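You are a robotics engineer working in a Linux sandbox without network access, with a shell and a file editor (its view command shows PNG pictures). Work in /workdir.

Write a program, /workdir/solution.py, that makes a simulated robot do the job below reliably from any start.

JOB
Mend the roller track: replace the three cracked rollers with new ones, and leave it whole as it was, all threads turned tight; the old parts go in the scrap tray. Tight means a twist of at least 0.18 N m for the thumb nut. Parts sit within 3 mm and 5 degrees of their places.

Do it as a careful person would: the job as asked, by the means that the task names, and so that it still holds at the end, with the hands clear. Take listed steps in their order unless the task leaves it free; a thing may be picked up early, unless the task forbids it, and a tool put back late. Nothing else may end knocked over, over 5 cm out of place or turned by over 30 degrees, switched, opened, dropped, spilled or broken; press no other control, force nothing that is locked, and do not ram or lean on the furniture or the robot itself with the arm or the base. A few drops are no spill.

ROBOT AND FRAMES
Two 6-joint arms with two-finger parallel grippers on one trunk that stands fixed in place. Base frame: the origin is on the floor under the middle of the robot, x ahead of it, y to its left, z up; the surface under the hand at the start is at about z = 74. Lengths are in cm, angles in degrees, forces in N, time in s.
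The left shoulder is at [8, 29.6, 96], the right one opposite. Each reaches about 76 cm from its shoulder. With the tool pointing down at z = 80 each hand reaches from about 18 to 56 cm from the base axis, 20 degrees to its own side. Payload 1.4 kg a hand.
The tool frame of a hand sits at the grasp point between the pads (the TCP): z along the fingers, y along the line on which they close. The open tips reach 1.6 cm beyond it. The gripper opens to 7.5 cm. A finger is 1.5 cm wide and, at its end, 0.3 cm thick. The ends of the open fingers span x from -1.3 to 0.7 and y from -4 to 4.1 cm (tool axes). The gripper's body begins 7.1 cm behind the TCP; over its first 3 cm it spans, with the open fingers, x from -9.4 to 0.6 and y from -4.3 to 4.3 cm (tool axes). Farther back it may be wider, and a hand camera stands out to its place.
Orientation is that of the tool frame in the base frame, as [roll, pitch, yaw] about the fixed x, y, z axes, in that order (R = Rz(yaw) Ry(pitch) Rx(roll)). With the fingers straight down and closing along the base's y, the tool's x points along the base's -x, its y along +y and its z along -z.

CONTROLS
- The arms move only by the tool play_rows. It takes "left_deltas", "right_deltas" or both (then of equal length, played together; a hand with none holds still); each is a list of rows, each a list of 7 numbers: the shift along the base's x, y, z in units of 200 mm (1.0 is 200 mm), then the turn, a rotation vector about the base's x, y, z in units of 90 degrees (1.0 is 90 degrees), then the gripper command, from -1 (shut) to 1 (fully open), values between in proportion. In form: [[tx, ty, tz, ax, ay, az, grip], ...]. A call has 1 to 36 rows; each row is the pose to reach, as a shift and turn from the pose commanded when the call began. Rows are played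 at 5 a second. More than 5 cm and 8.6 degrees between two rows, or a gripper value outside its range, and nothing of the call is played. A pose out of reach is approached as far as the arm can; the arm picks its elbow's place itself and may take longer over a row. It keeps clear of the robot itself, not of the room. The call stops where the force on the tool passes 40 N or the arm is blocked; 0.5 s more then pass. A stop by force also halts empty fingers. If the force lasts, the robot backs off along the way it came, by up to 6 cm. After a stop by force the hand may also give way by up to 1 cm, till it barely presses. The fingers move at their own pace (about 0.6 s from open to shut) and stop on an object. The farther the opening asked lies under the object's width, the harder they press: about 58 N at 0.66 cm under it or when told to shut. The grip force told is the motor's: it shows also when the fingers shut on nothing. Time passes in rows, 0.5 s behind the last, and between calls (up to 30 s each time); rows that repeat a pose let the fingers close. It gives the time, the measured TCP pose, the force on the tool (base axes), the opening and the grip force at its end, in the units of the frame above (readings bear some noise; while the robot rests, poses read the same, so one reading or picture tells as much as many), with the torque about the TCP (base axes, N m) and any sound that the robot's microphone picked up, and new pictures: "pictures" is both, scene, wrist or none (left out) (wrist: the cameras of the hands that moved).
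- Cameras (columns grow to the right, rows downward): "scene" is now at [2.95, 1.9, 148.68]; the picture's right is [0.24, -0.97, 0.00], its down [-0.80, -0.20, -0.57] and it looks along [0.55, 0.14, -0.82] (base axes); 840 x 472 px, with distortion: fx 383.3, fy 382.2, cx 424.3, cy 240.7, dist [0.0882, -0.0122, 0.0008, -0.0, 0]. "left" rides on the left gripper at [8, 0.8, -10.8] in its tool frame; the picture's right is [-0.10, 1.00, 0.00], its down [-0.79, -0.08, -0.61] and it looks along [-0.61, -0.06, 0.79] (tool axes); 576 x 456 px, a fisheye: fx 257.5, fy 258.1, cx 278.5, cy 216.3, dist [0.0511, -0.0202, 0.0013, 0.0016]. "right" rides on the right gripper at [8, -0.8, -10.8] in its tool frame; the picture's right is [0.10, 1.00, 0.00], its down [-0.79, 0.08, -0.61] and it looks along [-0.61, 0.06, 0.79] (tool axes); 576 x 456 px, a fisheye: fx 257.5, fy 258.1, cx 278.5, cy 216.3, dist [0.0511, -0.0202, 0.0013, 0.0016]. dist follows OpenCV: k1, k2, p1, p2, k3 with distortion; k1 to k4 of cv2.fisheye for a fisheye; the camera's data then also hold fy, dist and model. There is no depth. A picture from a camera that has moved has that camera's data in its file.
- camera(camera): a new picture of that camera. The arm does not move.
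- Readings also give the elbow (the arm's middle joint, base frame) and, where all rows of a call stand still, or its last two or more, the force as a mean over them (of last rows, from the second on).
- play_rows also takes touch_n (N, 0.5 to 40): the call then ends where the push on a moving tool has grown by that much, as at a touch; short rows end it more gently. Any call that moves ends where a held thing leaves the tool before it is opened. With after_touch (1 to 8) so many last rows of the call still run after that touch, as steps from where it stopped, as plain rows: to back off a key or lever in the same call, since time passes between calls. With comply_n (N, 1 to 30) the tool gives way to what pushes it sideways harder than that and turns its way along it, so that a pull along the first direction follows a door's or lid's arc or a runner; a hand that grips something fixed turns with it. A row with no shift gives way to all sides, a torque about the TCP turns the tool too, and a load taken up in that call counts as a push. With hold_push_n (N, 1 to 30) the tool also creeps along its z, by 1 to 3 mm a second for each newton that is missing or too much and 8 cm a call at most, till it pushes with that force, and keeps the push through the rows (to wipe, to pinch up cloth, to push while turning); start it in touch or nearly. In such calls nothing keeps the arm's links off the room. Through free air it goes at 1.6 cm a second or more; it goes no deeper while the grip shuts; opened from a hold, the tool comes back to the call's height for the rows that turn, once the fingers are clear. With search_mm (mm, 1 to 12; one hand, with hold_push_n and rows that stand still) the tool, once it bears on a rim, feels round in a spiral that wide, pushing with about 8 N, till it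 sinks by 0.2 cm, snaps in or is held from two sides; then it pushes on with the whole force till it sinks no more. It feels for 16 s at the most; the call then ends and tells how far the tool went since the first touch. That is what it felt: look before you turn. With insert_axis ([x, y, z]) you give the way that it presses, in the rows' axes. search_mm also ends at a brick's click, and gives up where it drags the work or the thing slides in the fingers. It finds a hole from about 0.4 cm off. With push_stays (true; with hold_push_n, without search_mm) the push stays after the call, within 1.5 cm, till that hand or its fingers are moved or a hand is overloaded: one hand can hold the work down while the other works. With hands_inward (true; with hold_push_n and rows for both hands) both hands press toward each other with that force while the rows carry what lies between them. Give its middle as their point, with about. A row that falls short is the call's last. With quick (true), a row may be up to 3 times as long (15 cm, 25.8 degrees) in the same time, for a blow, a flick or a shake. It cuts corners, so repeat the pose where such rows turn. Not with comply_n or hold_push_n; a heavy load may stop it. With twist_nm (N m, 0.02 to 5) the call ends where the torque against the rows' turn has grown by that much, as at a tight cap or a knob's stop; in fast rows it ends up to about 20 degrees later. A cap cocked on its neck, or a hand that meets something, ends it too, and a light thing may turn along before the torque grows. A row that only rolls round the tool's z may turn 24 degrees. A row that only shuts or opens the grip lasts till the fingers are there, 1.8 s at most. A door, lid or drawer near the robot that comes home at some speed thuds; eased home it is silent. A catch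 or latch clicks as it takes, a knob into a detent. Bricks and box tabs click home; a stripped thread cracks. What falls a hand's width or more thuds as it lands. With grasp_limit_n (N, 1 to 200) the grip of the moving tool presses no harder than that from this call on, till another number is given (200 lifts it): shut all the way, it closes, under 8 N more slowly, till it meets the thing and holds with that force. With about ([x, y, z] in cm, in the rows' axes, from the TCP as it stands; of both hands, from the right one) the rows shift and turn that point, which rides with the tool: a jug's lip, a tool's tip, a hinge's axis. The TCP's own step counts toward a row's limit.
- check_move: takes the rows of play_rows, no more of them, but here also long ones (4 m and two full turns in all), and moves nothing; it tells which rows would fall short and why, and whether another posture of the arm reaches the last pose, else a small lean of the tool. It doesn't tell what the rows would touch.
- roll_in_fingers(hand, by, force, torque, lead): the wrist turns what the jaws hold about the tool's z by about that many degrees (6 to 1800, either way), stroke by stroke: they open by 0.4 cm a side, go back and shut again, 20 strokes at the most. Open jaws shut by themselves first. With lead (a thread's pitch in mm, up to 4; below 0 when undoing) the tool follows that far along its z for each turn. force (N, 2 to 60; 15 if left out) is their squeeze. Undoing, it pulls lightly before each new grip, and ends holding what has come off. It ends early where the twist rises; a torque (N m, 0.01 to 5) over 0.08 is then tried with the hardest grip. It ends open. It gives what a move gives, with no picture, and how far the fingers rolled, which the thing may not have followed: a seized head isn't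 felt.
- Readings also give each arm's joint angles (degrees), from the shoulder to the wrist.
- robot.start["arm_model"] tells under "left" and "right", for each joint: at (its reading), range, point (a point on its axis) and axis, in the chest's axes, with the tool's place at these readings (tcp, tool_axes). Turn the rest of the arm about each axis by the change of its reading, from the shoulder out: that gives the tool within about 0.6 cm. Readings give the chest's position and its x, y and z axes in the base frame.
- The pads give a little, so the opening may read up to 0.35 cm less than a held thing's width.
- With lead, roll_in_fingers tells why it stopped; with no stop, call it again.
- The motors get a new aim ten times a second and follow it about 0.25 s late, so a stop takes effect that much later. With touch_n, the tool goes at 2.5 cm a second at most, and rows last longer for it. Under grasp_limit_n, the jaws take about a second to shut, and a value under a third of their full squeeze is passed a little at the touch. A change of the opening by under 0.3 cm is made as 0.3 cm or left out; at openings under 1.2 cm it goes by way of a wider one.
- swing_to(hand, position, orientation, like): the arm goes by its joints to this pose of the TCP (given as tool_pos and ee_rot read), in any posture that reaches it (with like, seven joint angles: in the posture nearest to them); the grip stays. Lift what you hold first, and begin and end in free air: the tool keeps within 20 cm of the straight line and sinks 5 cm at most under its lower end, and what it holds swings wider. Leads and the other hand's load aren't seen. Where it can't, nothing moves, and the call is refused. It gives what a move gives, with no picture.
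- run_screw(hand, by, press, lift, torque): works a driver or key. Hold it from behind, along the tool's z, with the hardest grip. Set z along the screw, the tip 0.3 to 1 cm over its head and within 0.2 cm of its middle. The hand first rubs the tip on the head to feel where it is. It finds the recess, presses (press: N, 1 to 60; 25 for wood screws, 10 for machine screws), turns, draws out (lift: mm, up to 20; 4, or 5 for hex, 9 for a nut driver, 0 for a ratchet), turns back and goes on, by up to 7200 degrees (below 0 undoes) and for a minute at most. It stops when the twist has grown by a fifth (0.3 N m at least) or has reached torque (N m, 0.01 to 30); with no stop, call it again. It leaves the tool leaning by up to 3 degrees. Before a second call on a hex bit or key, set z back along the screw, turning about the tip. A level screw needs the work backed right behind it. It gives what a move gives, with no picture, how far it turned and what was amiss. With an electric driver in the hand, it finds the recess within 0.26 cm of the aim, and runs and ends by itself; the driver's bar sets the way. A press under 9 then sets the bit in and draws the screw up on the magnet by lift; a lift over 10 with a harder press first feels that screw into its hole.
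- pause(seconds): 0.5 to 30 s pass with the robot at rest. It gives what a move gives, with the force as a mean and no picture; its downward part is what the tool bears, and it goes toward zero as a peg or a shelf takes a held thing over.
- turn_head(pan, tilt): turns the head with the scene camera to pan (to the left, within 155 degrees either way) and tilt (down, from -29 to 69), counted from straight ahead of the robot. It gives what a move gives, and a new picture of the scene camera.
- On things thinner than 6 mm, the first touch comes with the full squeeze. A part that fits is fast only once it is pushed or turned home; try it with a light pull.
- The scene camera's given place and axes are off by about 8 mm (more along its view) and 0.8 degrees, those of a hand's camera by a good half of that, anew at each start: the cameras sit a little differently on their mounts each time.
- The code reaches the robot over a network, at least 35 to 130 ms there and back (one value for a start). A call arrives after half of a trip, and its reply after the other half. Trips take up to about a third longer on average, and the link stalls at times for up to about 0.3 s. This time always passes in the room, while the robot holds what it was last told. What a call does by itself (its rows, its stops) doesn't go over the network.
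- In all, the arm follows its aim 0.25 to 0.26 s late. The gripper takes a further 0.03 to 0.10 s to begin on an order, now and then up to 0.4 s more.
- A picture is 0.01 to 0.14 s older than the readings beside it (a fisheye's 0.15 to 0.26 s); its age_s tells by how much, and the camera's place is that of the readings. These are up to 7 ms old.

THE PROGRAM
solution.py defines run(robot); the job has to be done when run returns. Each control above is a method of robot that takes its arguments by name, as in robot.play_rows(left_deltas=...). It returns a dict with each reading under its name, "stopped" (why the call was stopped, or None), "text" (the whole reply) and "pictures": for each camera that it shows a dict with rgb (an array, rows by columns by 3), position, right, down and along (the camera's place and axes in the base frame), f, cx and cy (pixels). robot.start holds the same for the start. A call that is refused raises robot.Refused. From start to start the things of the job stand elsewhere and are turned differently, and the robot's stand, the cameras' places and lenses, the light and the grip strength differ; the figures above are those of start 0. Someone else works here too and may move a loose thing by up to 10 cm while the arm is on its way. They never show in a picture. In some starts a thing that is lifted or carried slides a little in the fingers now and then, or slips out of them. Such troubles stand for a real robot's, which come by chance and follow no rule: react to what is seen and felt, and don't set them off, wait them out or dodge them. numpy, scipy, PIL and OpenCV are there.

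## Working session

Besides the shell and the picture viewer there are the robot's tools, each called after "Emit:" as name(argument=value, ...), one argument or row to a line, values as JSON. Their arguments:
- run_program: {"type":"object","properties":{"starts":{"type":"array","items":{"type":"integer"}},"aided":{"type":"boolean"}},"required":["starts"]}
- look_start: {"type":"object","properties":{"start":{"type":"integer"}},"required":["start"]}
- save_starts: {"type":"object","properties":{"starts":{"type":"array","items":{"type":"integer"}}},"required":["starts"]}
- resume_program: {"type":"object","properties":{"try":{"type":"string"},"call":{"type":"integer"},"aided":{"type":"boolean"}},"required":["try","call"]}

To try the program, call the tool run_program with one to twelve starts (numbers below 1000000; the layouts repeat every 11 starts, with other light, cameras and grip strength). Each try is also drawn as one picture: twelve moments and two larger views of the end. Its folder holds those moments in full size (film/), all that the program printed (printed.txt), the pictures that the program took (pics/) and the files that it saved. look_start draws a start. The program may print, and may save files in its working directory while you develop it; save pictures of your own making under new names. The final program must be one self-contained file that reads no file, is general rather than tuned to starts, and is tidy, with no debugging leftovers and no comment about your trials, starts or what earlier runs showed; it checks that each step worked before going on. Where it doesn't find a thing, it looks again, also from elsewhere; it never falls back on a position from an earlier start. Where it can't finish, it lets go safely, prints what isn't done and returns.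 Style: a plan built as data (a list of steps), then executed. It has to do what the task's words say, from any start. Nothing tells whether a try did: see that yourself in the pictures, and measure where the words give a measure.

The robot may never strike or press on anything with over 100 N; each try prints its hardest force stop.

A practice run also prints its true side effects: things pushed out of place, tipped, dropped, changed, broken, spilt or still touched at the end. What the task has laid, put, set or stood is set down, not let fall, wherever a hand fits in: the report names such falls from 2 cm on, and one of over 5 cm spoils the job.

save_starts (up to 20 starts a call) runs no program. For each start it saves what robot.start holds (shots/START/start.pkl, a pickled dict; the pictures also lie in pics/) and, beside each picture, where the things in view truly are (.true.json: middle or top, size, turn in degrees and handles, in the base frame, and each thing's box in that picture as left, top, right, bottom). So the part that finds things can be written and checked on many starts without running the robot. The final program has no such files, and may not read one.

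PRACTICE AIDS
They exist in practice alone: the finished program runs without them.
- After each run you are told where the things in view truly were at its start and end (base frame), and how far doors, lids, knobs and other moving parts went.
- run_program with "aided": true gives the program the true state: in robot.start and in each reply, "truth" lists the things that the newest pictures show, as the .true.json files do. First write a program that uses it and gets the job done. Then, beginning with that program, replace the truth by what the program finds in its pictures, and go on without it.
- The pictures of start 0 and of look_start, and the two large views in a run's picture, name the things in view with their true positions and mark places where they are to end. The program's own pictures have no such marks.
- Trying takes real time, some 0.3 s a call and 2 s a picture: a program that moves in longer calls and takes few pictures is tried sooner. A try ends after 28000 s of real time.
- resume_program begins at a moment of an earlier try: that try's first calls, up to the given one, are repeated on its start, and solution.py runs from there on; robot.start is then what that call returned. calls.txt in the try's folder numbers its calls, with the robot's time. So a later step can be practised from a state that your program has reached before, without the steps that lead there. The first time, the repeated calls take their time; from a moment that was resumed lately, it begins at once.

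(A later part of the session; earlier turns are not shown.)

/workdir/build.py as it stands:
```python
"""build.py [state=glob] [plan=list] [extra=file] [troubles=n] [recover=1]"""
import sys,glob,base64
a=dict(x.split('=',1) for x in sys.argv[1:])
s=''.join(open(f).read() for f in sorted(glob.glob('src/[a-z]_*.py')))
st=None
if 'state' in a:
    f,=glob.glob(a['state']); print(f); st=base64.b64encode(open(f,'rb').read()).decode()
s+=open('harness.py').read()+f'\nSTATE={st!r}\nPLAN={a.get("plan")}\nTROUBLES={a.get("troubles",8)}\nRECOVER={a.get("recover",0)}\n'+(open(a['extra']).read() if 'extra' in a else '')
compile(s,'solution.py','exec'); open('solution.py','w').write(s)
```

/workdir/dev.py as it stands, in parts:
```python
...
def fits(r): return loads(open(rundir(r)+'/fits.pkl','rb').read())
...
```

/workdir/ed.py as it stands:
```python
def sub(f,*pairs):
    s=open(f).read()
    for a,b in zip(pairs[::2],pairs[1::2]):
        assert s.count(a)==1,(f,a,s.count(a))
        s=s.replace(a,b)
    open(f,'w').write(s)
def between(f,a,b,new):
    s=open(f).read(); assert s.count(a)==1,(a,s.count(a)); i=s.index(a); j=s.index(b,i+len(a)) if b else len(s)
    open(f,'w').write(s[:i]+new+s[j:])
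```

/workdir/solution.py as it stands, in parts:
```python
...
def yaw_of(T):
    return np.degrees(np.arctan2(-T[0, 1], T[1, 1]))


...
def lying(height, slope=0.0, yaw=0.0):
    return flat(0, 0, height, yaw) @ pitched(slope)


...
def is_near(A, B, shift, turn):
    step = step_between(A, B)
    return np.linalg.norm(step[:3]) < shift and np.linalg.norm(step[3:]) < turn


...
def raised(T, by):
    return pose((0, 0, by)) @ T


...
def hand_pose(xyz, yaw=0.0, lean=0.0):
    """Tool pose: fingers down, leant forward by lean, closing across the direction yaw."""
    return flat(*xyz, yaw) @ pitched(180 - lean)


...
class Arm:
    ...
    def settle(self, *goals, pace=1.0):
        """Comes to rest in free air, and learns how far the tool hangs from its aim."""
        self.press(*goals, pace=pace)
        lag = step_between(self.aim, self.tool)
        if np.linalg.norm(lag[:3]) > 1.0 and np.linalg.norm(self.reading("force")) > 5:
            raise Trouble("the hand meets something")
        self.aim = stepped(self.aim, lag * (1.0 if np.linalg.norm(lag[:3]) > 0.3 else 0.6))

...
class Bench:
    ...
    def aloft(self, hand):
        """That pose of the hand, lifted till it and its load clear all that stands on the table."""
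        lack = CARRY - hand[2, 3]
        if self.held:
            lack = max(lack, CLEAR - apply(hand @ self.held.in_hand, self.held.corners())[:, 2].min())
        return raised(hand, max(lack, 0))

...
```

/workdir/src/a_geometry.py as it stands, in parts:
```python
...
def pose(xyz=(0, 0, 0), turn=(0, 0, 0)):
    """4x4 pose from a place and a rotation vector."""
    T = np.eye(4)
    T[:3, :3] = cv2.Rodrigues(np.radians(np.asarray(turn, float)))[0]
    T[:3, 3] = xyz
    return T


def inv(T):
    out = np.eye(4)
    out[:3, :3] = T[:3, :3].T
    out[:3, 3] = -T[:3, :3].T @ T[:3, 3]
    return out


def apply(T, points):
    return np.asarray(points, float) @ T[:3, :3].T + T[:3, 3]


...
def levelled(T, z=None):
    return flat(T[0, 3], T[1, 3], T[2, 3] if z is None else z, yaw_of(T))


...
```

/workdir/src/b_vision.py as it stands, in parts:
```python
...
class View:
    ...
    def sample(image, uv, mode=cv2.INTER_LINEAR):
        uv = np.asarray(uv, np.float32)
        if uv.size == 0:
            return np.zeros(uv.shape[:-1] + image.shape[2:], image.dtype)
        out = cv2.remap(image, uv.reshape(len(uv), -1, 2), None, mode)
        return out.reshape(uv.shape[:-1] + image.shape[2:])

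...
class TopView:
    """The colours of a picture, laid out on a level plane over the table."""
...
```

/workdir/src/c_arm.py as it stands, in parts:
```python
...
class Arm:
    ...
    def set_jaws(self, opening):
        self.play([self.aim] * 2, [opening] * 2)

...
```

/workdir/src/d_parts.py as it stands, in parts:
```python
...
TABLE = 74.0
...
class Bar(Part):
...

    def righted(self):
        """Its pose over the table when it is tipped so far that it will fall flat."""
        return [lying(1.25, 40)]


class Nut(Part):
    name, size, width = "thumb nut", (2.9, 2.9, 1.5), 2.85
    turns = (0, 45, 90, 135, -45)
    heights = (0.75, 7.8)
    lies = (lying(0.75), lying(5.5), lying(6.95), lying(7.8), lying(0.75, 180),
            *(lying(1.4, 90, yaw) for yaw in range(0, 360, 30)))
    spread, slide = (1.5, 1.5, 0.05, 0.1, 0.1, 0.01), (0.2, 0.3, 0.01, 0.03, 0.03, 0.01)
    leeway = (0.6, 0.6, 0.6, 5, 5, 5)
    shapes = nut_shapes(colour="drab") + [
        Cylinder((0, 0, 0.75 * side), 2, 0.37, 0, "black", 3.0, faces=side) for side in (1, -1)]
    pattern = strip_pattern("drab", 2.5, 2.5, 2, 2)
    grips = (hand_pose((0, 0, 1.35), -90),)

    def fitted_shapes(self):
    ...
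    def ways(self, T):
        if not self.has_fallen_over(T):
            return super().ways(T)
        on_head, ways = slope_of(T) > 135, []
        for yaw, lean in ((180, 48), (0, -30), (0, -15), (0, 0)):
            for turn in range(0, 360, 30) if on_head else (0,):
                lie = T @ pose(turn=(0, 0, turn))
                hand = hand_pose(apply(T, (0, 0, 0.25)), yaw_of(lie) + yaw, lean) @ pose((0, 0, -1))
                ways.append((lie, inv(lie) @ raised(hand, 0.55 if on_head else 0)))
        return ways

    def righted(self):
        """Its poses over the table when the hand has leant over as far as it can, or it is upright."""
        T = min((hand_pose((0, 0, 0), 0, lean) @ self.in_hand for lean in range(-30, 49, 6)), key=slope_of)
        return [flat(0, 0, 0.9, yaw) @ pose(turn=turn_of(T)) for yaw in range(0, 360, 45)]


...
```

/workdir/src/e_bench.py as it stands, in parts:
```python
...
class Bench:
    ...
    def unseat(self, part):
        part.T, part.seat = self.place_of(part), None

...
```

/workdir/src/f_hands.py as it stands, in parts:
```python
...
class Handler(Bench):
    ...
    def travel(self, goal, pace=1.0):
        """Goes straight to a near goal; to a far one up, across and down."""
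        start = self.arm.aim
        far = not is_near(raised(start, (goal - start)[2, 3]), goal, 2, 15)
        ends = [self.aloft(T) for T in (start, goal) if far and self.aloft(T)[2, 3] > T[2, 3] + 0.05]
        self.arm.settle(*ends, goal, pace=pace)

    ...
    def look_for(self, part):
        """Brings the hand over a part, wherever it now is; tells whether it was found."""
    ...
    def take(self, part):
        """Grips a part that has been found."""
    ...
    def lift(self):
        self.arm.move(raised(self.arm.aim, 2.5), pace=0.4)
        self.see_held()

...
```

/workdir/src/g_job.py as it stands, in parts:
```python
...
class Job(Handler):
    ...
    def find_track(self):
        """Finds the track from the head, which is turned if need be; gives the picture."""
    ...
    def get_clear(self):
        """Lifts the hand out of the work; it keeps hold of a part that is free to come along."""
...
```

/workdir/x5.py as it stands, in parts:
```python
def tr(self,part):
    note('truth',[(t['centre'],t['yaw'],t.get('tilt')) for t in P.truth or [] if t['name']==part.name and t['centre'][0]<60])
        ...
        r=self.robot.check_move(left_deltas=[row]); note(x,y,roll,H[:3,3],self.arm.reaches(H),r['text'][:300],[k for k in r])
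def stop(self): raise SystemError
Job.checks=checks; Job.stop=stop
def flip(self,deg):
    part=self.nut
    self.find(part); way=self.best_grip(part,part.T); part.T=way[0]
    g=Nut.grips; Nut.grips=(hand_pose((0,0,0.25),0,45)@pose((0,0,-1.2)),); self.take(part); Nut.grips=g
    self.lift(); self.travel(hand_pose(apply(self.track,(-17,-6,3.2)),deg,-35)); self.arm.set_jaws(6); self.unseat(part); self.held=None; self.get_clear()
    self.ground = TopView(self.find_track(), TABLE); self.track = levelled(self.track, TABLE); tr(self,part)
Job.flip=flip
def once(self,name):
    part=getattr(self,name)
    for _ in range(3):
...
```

```bash
cd /workdir; python - <<'E'
from ed import *
between('src/f_hands.py',"        start = self.arm.aim\n        far =","\n    def steer",'''        start, path = self.arm.aim, []
        if not is_near(raised(start, (goal - start)[2, 3]), goal, 2, 15):
            up, down = ([self.aloft(T)] if self.aloft(T)[2, 3] > T[2, 3] + 0.05 else [] for T in (start, goal))
            front = self.aloft(hand_pose((start + goal)[:3, 3] / 2, (yaw_of(start) + yaw_of(goal)) / 2))
            wide = abs(yaw_of(start) - yaw_of(goal)) > 160  # the wrist cannot turn by way of the rear
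            path = up + [front] + down if wide else up + down
        self.arm.settle(*path, goal, pace=pace)
''')
E
python build.py state='runs/028_start23/state_431_*' extra=x5.py plan="[('once','nut'),('flip',70),('once','nut'),('flip',-50),('once','nut'),('stop',)]"
sed -i "s/def stop(self): raise SystemError/def stop(self): raise SystemError\nJob.give_up=stop/" solution.py
```

```text
runs/028_start23/state_431_start_nut.pkl
```

Emit:
resume_program(
  try="028_start23",
  call=431,
  aided=true,
)

```text
start 23: the program ran to its end; ended at 1163 s after 214 calls; force stops 3, the hardest at 40 N; side effects: none; picture: runs/034_start23/film.png
truly, at the start (base frame, cm): track frame middle [55.5, 19.2, 77.6], turned -86.0 degrees; blue roller middle [49.3, 51.7, 76.4], turned -95.0 degrees; blue roller middle [54.9, 27.0, 78.0], turned -86.0 degrees; blue roller middle [48.9, 46.5, 76.4], turned -95.0 degrees; blue roller middle [55.6, 16.6, 78.0], turned -86.0 degrees; blue roller middle [56.0, 11.4, 78.0], turned -86.0 degrees; blue roller middle [48.5, 41.3, 76.4], turned -95.0 degrees; guide bar middle [46.8, 18.6, 79.4], turned -86.0 degrees; guide bar middle [64.1, 19.8, 79.4], turned -86.0 degrees; thumb nut middle [46.8, 18.6, 80.9], turned -86.0 degrees; thumb nut middle [64.1, 19.8, 80.9], turned -86.0 degrees; cracked roller middle [54.5, 32.2, 78.0], turned -86.0 degrees; cracked roller middle [55.3, 21.8, 78.0], turned -86.0 degrees; cracked roller middle [56.4, 6.2, 78.0], turned -86.0 degrees; scrap top [57.8, -8.3, 74.4], turned -90.0 degrees; roller rest middle [48.9, 46.4, 74.6], turned -95.0 degrees
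truly, at the end (base frame, cm): track frame middle [55.4, 19.2, 77.6], turned -86.0 degrees; blue roller middle [56.5, 6.3, 78.0], turned -86.0 degrees; blue roller middle [54.9, 26.9, 78.0], turned -86.0 degrees; blue roller middle [55.1, 21.8, 78.0], turned -86.0 degrees; blue roller middle [55.6, 16.5, 78.0], turned -86.0 degrees; blue roller middle [56.0, 11.3, 78.0], turned -86.0 degrees; blue roller middle [54.4, 32.2, 78.0], turned -86.0 degrees; guide bar middle [46.7, 18.5, 79.4], turned -86.0 degrees; guide bar middle [64.1, 19.8, 79.4], turned -86.0 degrees; thumb nut middle [35.6, 17.9, 74.7], turned -145.0 degrees; thumb nut middle [64.1, 19.8, 80.9], turned -86.0 degrees; cracked roller middle [57.4, -13.2, 76.0], turned -91.0 degrees; cracked roller middle [57.8, -4.8, 76.0], turned -99.0 degrees; cracked roller middle [57.4, -9.2, 76.0], turned -91.0 degrees; scrap top [57.7, -8.1, 74.4], turned -91.0 degrees; glasses case middle [42.8, -37.0, 75.8], turned -3.0 degrees
Could not flip: stopped in row 6 (left hand): the force on the tool passed its limit at 40 N (the readings are from after the stop)
Could not start the thumb nut: row 1 steps farther than a row can; nothing moved
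Could not start the thumb nut: row 1 steps farther than a row can; nothing moved
Could not start the thumb nut: the place is out of reach
Could not start the thumb nut: stopped in row 5 (left hand): the force on the tool passed its limit at 40 N (the readings are from after the stop)
Could not start the thumb nut: row 1 steps farther than a row can; nothing moved
Could not start the thumb nut: stopped in row 5 (left hand): the force on the tool passed its limit at 40 N (the readings are from after the stop)
Traceback (most recent call last):
  File "solution.py", line 1723, in run
    _run(P); note("END")
    ~~~~^^^
  File "solution.py", line 1654, in run
    job.give_up()
    ~~~~~~~~~~~^^
  File "solution.py", line 1759, in stop
    def stop(self): raise SystemError
                    ^^^^^^^^^^^^^^^^^
SystemError

pics 82 real 580s
```

```bash
cd /workdir; ./lg 034 150 | grep -v 'sits\|draw\|down\|!!\|^ ' | head -70
```

```text
[431 777s] STEP once
[433 780s] spot thumb nut [(0.95, 0.9, 68, ([ 39.56, 18.08, 75.4 , 125.46, 3.92, -125.46]), (0.2))] 3
[433 780s] crowding 0
[445 804s] take thumb nut [ 0.02 0.03 -0.02 0.24 0.05 0.01]
[454 821s] lowered thumb nut [-0.06 0.06 0.14 0.08 -0.14 -0.04] [-0.1 -0.1 0.5]
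[459 834s] spot thumb nut [(0.95, 0.94, 71, ([ 36.45, 17.67, 74.77, 0. , 0. , -85.9 ]), (0.3))] 1
[459 834s] truth [([36.6, 17.7, 74.7], -145.0, 0)]
[459 834s] crowding 0
[465 841s] take thumb nut [ 0.1 0.04 0.02 0.08 -0.12 -0.09]
[473 853s] lowered thumb nut [-0.16 0.01 -0.08 -0.13 0.39 0. ] [-0.6 0.5 1.8]
[476 855s] PUT ASIDE
[476 855s] truth [([35.8, 17.6, 74.7], -145.0, 0)]
[476 855s] STEP flip
[478 858s] spot thumb nut [(0.98, 0.97, 76, ([35.59, 17.56, 74.67, -0.12, 0.4 , 4.54]), (0.1))] 1
[478 858s] crowding 0
[484 871s] TROUBLE flip stopped in row 6 (left hand): the force on the tool passed its limit at 40 N (the readings are from after the stop) [('flip', 
[489 881s] track in scene (0.9852306003390014, 739)
[493 892s] STEP start the thumb nut
[495 896s] spot thumb nut [(0.87, 0.84, 65, ([35.66, 17.75, 74.63, 0. , 0.01, 4.54]), (0.1))] 1
[495 896s] crowding 0
[503 907s] take thumb nut [ 0.03 -0.04 0.06 -0.11 0.07 -0.01]
[507 910s] slid thumb nut [ 0.1 -0.02 0.07 -0.11 0.08 0.09]
[508 914s] TROUBLE start the thumb nut row 1 steps farther than a row can; nothing moved [('start_nut', 1394), ('travel', 1036), ('settle', 537), ('pr
[512 922s] track in scene (0.9895192342164293, 744)
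[514 930s] held unseen thumb nut 0.38 0.29 14
[516 936s] lowered thumb nut [-0.32 0.17 -0.17 0.31 0.53 0.04] [-0.3 -0.5 1.4]
[523 947s] STEP start the thumb nut
[525 951s] spot thumb nut [(0.91, 0.84, 68, ([36.06, 18.15, 74.55, 0.34, 0.53, 4.54]), (0.2))] 1
[525 951s] crowding 0
[533 961s] take thumb nut [ 0.07 0.06 -0.07 0.02 0.28 0.07]
[537 964s] slid thumb nut [ 0.1 -0.04 -0.05 -0.03 0.18 0. ]
[538 969s] TROUBLE start the thumb nut row 1 steps farther than a row can; nothing moved [('start_nut', 1394), ('travel', 1036), ('settle', 537), ('pr
[542 977s] track in scene (0.9862363596408856, 740)
[544 984s] held unseen thumb nut 0.43 0.07 16
[546 990s] lowered thumb nut [-0.25 0.02 -0.26 0.19 0.32 -0.06] [-0.6 0.8 1. ]
[553 1001s] STEP start the thumb nut
[555 1006s] spot thumb nut [(0.93, 0.91, 70, ([36.14, 17.97, 74.48, 0.2 , 0.32, 4.44]), (0.2))] 1
[555 1006s] crowding 0
[566 1022s] take thumb nut [ 0.26 -0.09 -0.05 -0.3 -0.24 0.08]
[570 1024s] slid thumb nut [ 0.13 -0.04 -0.15 0.66 0.99 -0.03]
[571 1029s] TROUBLE start the thumb nut the place is out of reach [('start_nut', 1394), ('travel', 1036), ('settle', 537), ('press', 526), ('play', 49
[575 1037s] track in scene (0.9870359498895246, 741)
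[577 1044s] held unseen thumb nut 0.41 0.28 16
[579 1050s] lowered thumb nut [-0.33 0.19 -0.29 0.29 0.64 -0.25] [0.4 0. 1.1]
[586 1061s] STEP start the thumb nut
[588 1065s] spot thumb nut [(0.92, 0.86, 69, ([35.86, 18.16, 74.45, 0.32, 0.64, 4.25]), (0.2))] 1
[588 1065s] crowding 0
[593 1072s] TROUBLE start the thumb nut stopped in row 5 (left hand): the force on the tool passed its limit at 40 N (the readings are from after the 
[598 1082s] track in scene (0.9887911900827964, 743)
[602 1092s] STEP start the thumb nut
[604 1096s] spot thumb nut [(0.9, 0.87, 67, ([35.85, 18.16, 74.44, -0. , 0.01, 4.43]), (0.3))] 1
[604 1096s] crowding 0
[615 1113s] take thumb nut [ 0.04 -0.14 -0.07 -0.24 -0.04 0.19]
[619 1115s] held unseen thumb nut 0.5 0.74 25
[619 1115s] slid thumb nut [-0.05 -0.04 -0.07 0.11 0.08 0.15]
[620 1120s] TROUBLE start the thumb nut row 1 steps farther than a row can; nothing moved [('start_nut', 1394), ('travel', 1036), ('settle', 537), ('p
[624 1128s] track in scene (0.986815804114057, 741)
[626 1135s] held unseen thumb nut 0.45 0.17 22
[628 1141s] lowered thumb nut [-0.43 0.09 -0.28 0.45 0.75 -0.17] [1.2 0.2 0.7]
[635 1152s] STEP start the thumb nut
[637 1156s] spot thumb nut [(0.94, 0.9, 71, ([35.7 , 18.09, 74.45, 0.48, 0.73, 4.33]), (0.2))] 1
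[637 1156s] crowding 0
[642 1163s] TROUBLE start the thumb nut stopped in row 5 (left hand): the force on the tool passed its limit at 40 N (the readings are from after the 
[642 1163s] Traceback (most recent call last):
SystemError
```

```bash
cd /workdir; ./lg 034 260 | grep '!!' | sed -n '1,3p'; python - <<'E'
from dev import *
F,C=fits('034')
for n,k,r in C:
    if n in(479,480,481,482,483,484,591,592,593,641,642): print(n,k,r['left_tool_pos'],r['left_ee_rot'],r['left_joint angles'],r['left_force'],r['left_moment'],r['left_elbow'])
E
```

```text
[484 871s] !! ['stopped in row 6 (left hand): the force on the tool passed its limit at 40 N (the readings are from after the stop); the commanded pose is now the measured one']
[508 914s] !! ['left hand out of reach, approached as far as the arm can: row 19 (row 19: joint 6 at its end (1 is at the shoulder); short by 0.5 cm and 8.0 degrees)']
[538 969s] !! ['left hand out of reach, approached as far as the arm can: row 19 (row 19: joint 6 at its end (1 is at the shoulder); short by 0.5 cm and 7.0 degrees)']
479 play_rows [35.47, 17.73, 85.22] [-179.6, -0.2, 94.7] [29.2, 21.8, 0.0, 108.5, 50.1, 90.0, -56.2] [1.1, -0.7, 0.2] [-0.01, 0.0, -0.01] [16.27, 24.21, 120.49]Traceback (most recent call last):
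  File "<stdin>", line 4, in <module>
KeyError: 'left_tool_pos'
```

```bash
cd /workdir; python - <<'E'
from dev import *
F,C=fits('034')
for n,k,r in C:
    if n in(440,441,442,443,444,445,481,482,483,484,591,592,593,641,642) and 'left_tool_pos' in r: print(n,k,r['left_tool_pos'],r['left_ee_rot'],r['left_joint angles'],r['left_force'],r['left_moment'])
E
```

```text
441 play_rows [38.73, 18.25, 75.69] [-179.6, 47.7, -178.7] [26.9, 26.6, 0.0, 150.5, -41.2, 110.1, 19.8] [0.3, -0.1, -1.0] [0.03, -0.02, 0.03]
443 play_rows [38.71, 18.23, 75.65] [179.8, 47.8, 174.6] [25.2, 26.8, 0.0, 151.9, -44.7, 104.7, 13.6] [0.1, 0.9, -0.7] [0.02, 0.0, 0.0]
445 play_rows [38.82, 18.19, 75.74] [-179.4, 47.9, 176.2] [25.1, 26.6, 0.0, 151.5, -44.1, 105.0, 14.6] [-0.3, 0.3, -0.3] [0.0, -0.05, -0.04]
481 play_rows [34.85, 17.19, 78.43] [-179.9, 44.5, -175.2] [33.5, 13.8, 0.0, 152.6, -24.2, 115.6, 29.4] [0.0, -0.6, 0.3] [0.02, 0.01, 0.02]
482 play_rows [34.8, 17.43, 78.51] [179.9, 45.0, -175.6] [33.3, 13.5, 0.0, 153.4, -25.2, 115.7, 28.6] [-0.1, 0.2, 0.3] [0.03, 0.0, -0.02]
484 play_rows [34.91, 17.47, 75.33] [179.8, 44.7, -175.8] [33.0, 23.3, 0.0, 153.7, -35.1, 115.4, 28.4] [1.3, -1.3, 1.1] [-0.01, 0.05, -0.04]
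591 play_rows [35.04, 18.03, 78.33] [-179.8, 44.7, -175.3] [31.7, 13.8, 0.0, 153.8, -26.2, 114.5, 27.6] [-0.3, 0.7, -0.4] [0.02, -0.02, 0.01]
593 play_rows [35.24, 17.8, 75.34] [-179.6, 44.6, -175.3] [31.7, 23.5, 0.0, 153.8, -35.9, 114.3, 27.6] [1.1, -0.3, 1.0] [-0.06, 0.01, -0.02]
642 play_rows [35.05, 17.89, 75.32] [-179.8, 44.6, -175.4] [31.8, 23.3, 0.0, 154.1, -36.0, 114.5, 27.7] [-1.4, 0.3, 0.7] [-0.04, 0.03, -0.02]
```

```bash
cd /workdir; python - <<'E'
from ed import *
sub('src/d_parts.py',"(180, 48), (0, -30)","(180, 42), (0, -30)","range(-30, 49, 6)","range(-30, 43, 6)","0.55 if on_head","0.65 if on_head")
between('x5.py',"def flip(self,deg):","Job.flip=flip",'''def flip(self,deg):
    part=self.nut
    self.look_for(part)
    part.ways=lambda T:[(T,inv(T)@hand_pose(apply(T,(0,0,.25)),yaw_of(T)+180,5)@pose((0,0,-1)))]
    try: self.take(part)
    finally: del part.ways
    self.lift(); self.travel(hand_pose(apply(self.track,(-16,-6,3.2)),deg,-35)); self.arm.set_jaws(6); self.unseat(part); self.held=None; self.get_clear()
    self.ground = TopView(self.find_track(), TABLE); self.track = levelled(self.track, TABLE); tr(self,part)
''')
open('x5.py','a').write('Job.give_up=stop\nJob.start_nut=stop\n')
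E
python build.py state='runs/028_start23/state_431_*' extra=x5.py plan="[('flip',75),('once','nut'),('stop',)]"
```

```text
runs/028_start23/state_431_start_nut.pkl
```

Emit:
resume_program(
  try="028_start23",
  call=431,
  aided=true,
)

```text
start 23: the program ran to its end; ended at 846 s after 32 calls; force stops 0; side effects: none; picture: runs/035_start23/film.png
truly, at the start (base frame, cm): track frame middle [55.5, 19.2, 77.6], turned -86.0 degrees; blue roller middle [49.3, 51.7, 76.4], turned -95.0 degrees; blue roller middle [54.9, 27.0, 78.0], turned -86.0 degrees; blue roller middle [48.9, 46.5, 76.4], turned -95.0 degrees; blue roller middle [55.6, 16.6, 78.0], turned -86.0 degrees; blue roller middle [56.0, 11.4, 78.0], turned -86.0 degrees; blue roller middle [48.5, 41.3, 76.4], turned -95.0 degrees; guide bar middle [46.8, 18.6, 79.4], turned -86.0 degrees; guide bar middle [64.1, 19.8, 79.4], turned -86.0 degrees; thumb nut middle [46.8, 18.6, 80.9], turned -86.0 degrees; thumb nut middle [64.1, 19.8, 80.9], turned -86.0 degrees; cracked roller middle [54.5, 32.2, 78.0], turned -86.0 degrees; cracked roller middle [55.3, 21.8, 78.0], turned -86.0 degrees; cracked roller middle [56.4, 6.2, 78.0], turned -86.0 degrees; scrap top [57.8, -8.3, 74.4], turned -90.0 degrees; roller rest middle [48.9, 46.4, 74.6], turned -95.0 degrees
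truly, at the end (base frame, cm): track frame middle [55.4, 19.2, 77.6], turned -86.0 degrees; blue roller middle [56.5, 6.3, 78.0], turned -86.0 degrees; blue roller middle [54.9, 26.9, 78.0], turned -86.0 degrees; blue roller middle [55.1, 21.8, 78.0], turned -86.0 degrees; blue roller middle [55.6, 16.5, 78.0], turned -86.0 degrees; blue roller middle [56.0, 11.3, 78.0], turned -86.0 degrees; blue roller middle [54.4, 32.2, 78.0], turned -86.0 degrees; guide bar middle [46.8, 18.5, 79.4], turned -86.0 degrees; guide bar middle [64.1, 19.8, 79.4], turned -86.0 degrees; thumb nut middle [36.3, 18.8, 74.7], turned -145.0 degrees; thumb nut middle [64.1, 19.8, 80.9], turned -86.0 degrees; cracked roller middle [57.4, -13.2, 76.0], turned -91.0 degrees; cracked roller middle [57.8, -4.8, 76.0], turned -99.0 degrees; cracked roller middle [57.4, -9.2, 76.0], turned -91.0 degrees; scrap top [57.7, -8.1, 74.4], turned -91.0 degrees; scrap tray middle [57.7, -8.1, 76.0], turned -91.0 degrees
Could not flip: the hand meets something
Traceback (most recent call last):
  File "solution.py", line 1723, in run
    _run(P); note("END")
    ~~~~^^^
  File "solution.py", line 1646, in run
    getattr(job, method)(*arguments)
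    ~~~~~~~~~~~~~~~~~~~~^^^^^^^^^^^^
  File "solution.py", line 1759, in stop
    def stop(self): raise SystemError
                    ^^^^^^^^^^^^^^^^^
SystemError

pics 12 real 97s
```

```bash
cd /workdir; ./lg 035 150 | grep -v 'sits\|draw\|down\|!!\|^ ' | head -50
```

```text
[431 777s] STEP flip
[433 780s] spot thumb nut [(0.96, 0.89, 68, ([ 39.57, 18.07, 75.4 , 125.92, 2.95, -125.92]), (0.2))] 3
[433 780s] crowding 0
[444 800s] take thumb nut [-0.03 0.07 -0.01 -0.08 -0.03 -0.52]
[449 810s] TROUBLE flip the hand meets something [('flip', 1767), ('travel', 1036), ('settle', 540)]
[453 819s] track in scene (0.9848519294522032, 740)
[457 833s] lowered thumb nut [-0.14 -0.03 0.33 -0.46 0.34 -0.24] [0.9 0.4 3.9]
[463 846s] STEP start the thumb nut
[463 846s] Traceback (most recent call last):
SystemError
```

```bash
cd /workdir; sed -i 's/(-16,-6,3.2)),deg,-35/(-18,-3,3.2)),deg,-36/' x5.py; python build.py state='runs/028_start23/state_431_*' extra=x5.py plan="[('flip',95),('once','nut'),('stop',)]"
```

```text
runs/028_start23/state_431_start_nut.pkl
```

Emit:
resume_program(
  try="028_start23",
  call=431,
  aided=true,
)

```text
start 23: the program ran to its end; ended at 860 s after 46 calls; force stops 0; side effects: none; picture: runs/036_start23/film.png
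truly, at the start (base frame, cm): track frame middle [55.5, 19.2, 77.6], turned -86.0 degrees; blue roller middle [49.3, 51.7, 76.4], turned -95.0 degrees; blue roller middle [54.9, 27.0, 78.0], turned -86.0 degrees; blue roller middle [48.9, 46.5, 76.4], turned -95.0 degrees; blue roller middle [55.6, 16.6, 78.0], turned -86.0 degrees; blue roller middle [56.0, 11.4, 78.0], turned -86.0 degrees; blue roller middle [48.5, 41.3, 76.4], turned -95.0 degrees; guide bar middle [46.8, 18.6, 79.4], turned -86.0 degrees; guide bar middle [64.1, 19.8, 79.4], turned -86.0 degrees; thumb nut middle [46.8, 18.6, 80.9], turned -86.0 degrees; thumb nut middle [64.1, 19.8, 80.9], turned -86.0 degrees; cracked roller middle [54.5, 32.2, 78.0], turned -86.0 degrees; cracked roller middle [55.3, 21.8, 78.0], turned -86.0 degrees; cracked roller middle [56.4, 6.2, 78.0], turned -86.0 degrees; scrap top [57.8, -8.3, 74.4], turned -90.0 degrees; roller rest middle [48.9, 46.4, 74.6], turned -95.0 degrees
truly, at the end (base frame, cm): track frame middle [55.4, 19.2, 77.6], turned -86.0 degrees; blue roller middle [56.5, 6.3, 78.0], turned -86.0 degrees; blue roller middle [54.9, 26.9, 78.0], turned -86.0 degrees; blue roller middle [55.1, 21.8, 78.0], turned -86.0 degrees; blue roller middle [55.6, 16.5, 78.0], turned -86.0 degrees; blue roller middle [56.0, 11.3, 78.0], turned -86.0 degrees; blue roller middle [54.4, 32.2, 78.0], turned -86.0 degrees; guide bar middle [46.7, 18.5, 79.4], turned -86.0 degrees; guide bar middle [64.1, 19.8, 79.4], turned -86.0 degrees; thumb nut middle [36.9, 17.9, 74.7], turned -107.0 degrees; thumb nut middle [64.1, 19.8, 80.9], turned -86.0 degrees; cracked roller middle [57.4, -13.2, 76.0], turned -91.0 degrees; cracked roller middle [57.8, -4.8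, 76.0], turned -99.0 degrees; cracked roller middle [57.4, -9.2, 76.0], turned -91.0 degrees; scrap top [57.7, -8.1, 74.4], turned -91.0 degrees; glasses case middle [42.8, -37.0, 75.8], turned -3.0 degrees
Traceback (most recent call last):
  File "solution.py", line 1723, in run
    _run(P); note("END")
    ~~~~^^^
  File "solution.py", line 1646, in run
    getattr(job, method)(*arguments)
    ~~~~~~~~~~~~~~~~~~~~^^^^^^^^^^^^
  File "solution.py", line 1759, in stop
    def stop(self): raise SystemError
                    ^^^^^^^^^^^^^^^^^
SystemError

pics 18 real 121s
```

```bash
cd /workdir; ./lg 036 150 | grep -v 'sits\|draw\|down\|!!\|^ ' | head -50
```

```text
[431 777s] STEP flip
[433 780s] spot thumb nut [(0.96, 0.89, 68, ([ 39.57, 18.07, 75.4 , 125.92, 2.95, -125.92]), (0.2))] 3
[433 780s] crowding 0
[447 806s] take thumb nut [ 0.04 -0.11 -0.13 0.12 0.08 -0.23]
[458 828s] track in scene (0.9868233551846719, 741)
[458 828s] truth [([37.4, 15.2, 74.7], -106.0, 0)]
[458 828s] STEP once
[460 835s] spot thumb nut [(0.98, 0.97, 75, ([ 37.17, 15.18, 74.75, 0. , 0. , -82.85]), (1.0))] 4
[460 835s] truth [([37.4, 15.2, 74.7], -106.0, 0)]
[460 835s] crowding 0
[466 844s] take thumb nut [ 0.06 -0.02 0.04 -0.03 -0.03 0.09]
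[474 857s] lowered thumb nut [-0.04 0.04 -0.03 -0.1 0.09 0. ] [-1.3 -0.7 1.8]
[477 860s] PUT ASIDE
[477 860s] truth [([36.9, 17.9, 74.7], -107.0, 0)]
[477 860s] STEP stop
[477 860s] Traceback (most recent call last):
SystemError
```

```bash
cd /workdir; python - <<'E'
from ed import *
between('src/d_parts.py',"        on_head, ways =","\n    def righted(self):\n        \"\"\"Its poses",'''        head = apply(T, (0, 0, 0.25))
        return [(T, inv(T) @ hand_pose(head, yaw_of(T) + yaw, lean) @ pose((0, 0, -1)))
                for yaw, lean in ((180, 42), (0, -30), (0, -15), (0, 0))]
''')
sub('src/d_parts.py',"lying(7.8), lying(0.75, 180),\n","lying(7.8),\n")
E
cat > final.py <<'E'
"""final.py [out]: the program without notes."""
import ast,glob,sys,re
DOC=open('doc.txt').read()
s=DOC+''.join(open(f).read() for f in sorted(glob.glob('src/[a-z]_*.py')))
lines=s.split('\n'); drop=set()
for n in ast.walk(ast.parse(s)):
    if isinstance(n,ast.Expr) and isinstance(n.value,ast.Call) and getattr(n.value.func,'id','')=='note' or isinstance(n,ast.Assign) and getattr(n.targets[0],'attr','')=='last':
        drop|=set(range(n.lineno-1,n.end_lineno))
s='\n'.join(l for i,l in enumerate(lines) if i not in drop)
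compile(s,'solution.py','exec')
for i,l in enumerate(s.split('\n')):
    if len(l)>120: print('long',i+1,l)
open(sys.argv[1] if sys.argv[1:] else 'solution.py','w').write(s); print(len(s.split('\n')),'lines')
E
cat > doc.txt <<'E'
"""Mends the roller track with the left arm.

The near thumb nut and guide bar come off. Each cracked roller is tilted, drawn from under the far
bar and laid in the scrap tray, and a new one goes in the same way. Then the bar goes back and the
nut is turned tight.

All poses come from fitting the things' outlines to the pictures. make_plan lists the steps that are
left and run carries them out; after a step that fails its check, the robot takes stock and plans anew.
"""
E
python final.py tmp/final.py; python -m pyflakes tmp/final.py 2>&1 | head; grep -n 'stroke' src/g_job.py | head -20
```

```text
long 994         covered, seen = (a.reshape(len(across), -1).sum(1) for a in (seen * (1 - view.sample(view.tint["red"], uv)), seen))
1629 lines
python3.13: No module named pyflakes
165:        for stroke in range(1, 25):
172:                note("nut bias", stroke, self.nut_bias)
177:            self.regrip_nut(end, begin, stroke % 4 == 0)
221:        for stroke in range(1, 31):
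227:            self.regrip_nut(yaw, begin, stroke % 4 == 0 or not free)
233:        note("tight after", stroke, rise)
```

```bash
cd /workdir; python - <<'E'
from ed import *
sub('src/e_bench.py','''        covered, seen = (a.reshape(len(across), -1).sum(1) for a in (seen * (1 - view.sample(view.tint["red"], uv)), seen))
        taken = np.clip(2 * covered / (seen + 0.01) - 0.7, 0, 1)
''','''        seen, red = seen.reshape(len(across), -1), view.sample(view.tint["red"], uv).reshape(len(across), -1)
        taken = np.clip(2 * (seen * (1 - red)).sum(1) / (seen.sum(1) + 0.01) - 0.7, 0, 1)
''')
E
python final.py tmp/final.py; python build.py; rm -rf old/src_037; cp -r src old/src_037
```

```text
1629 lines
```

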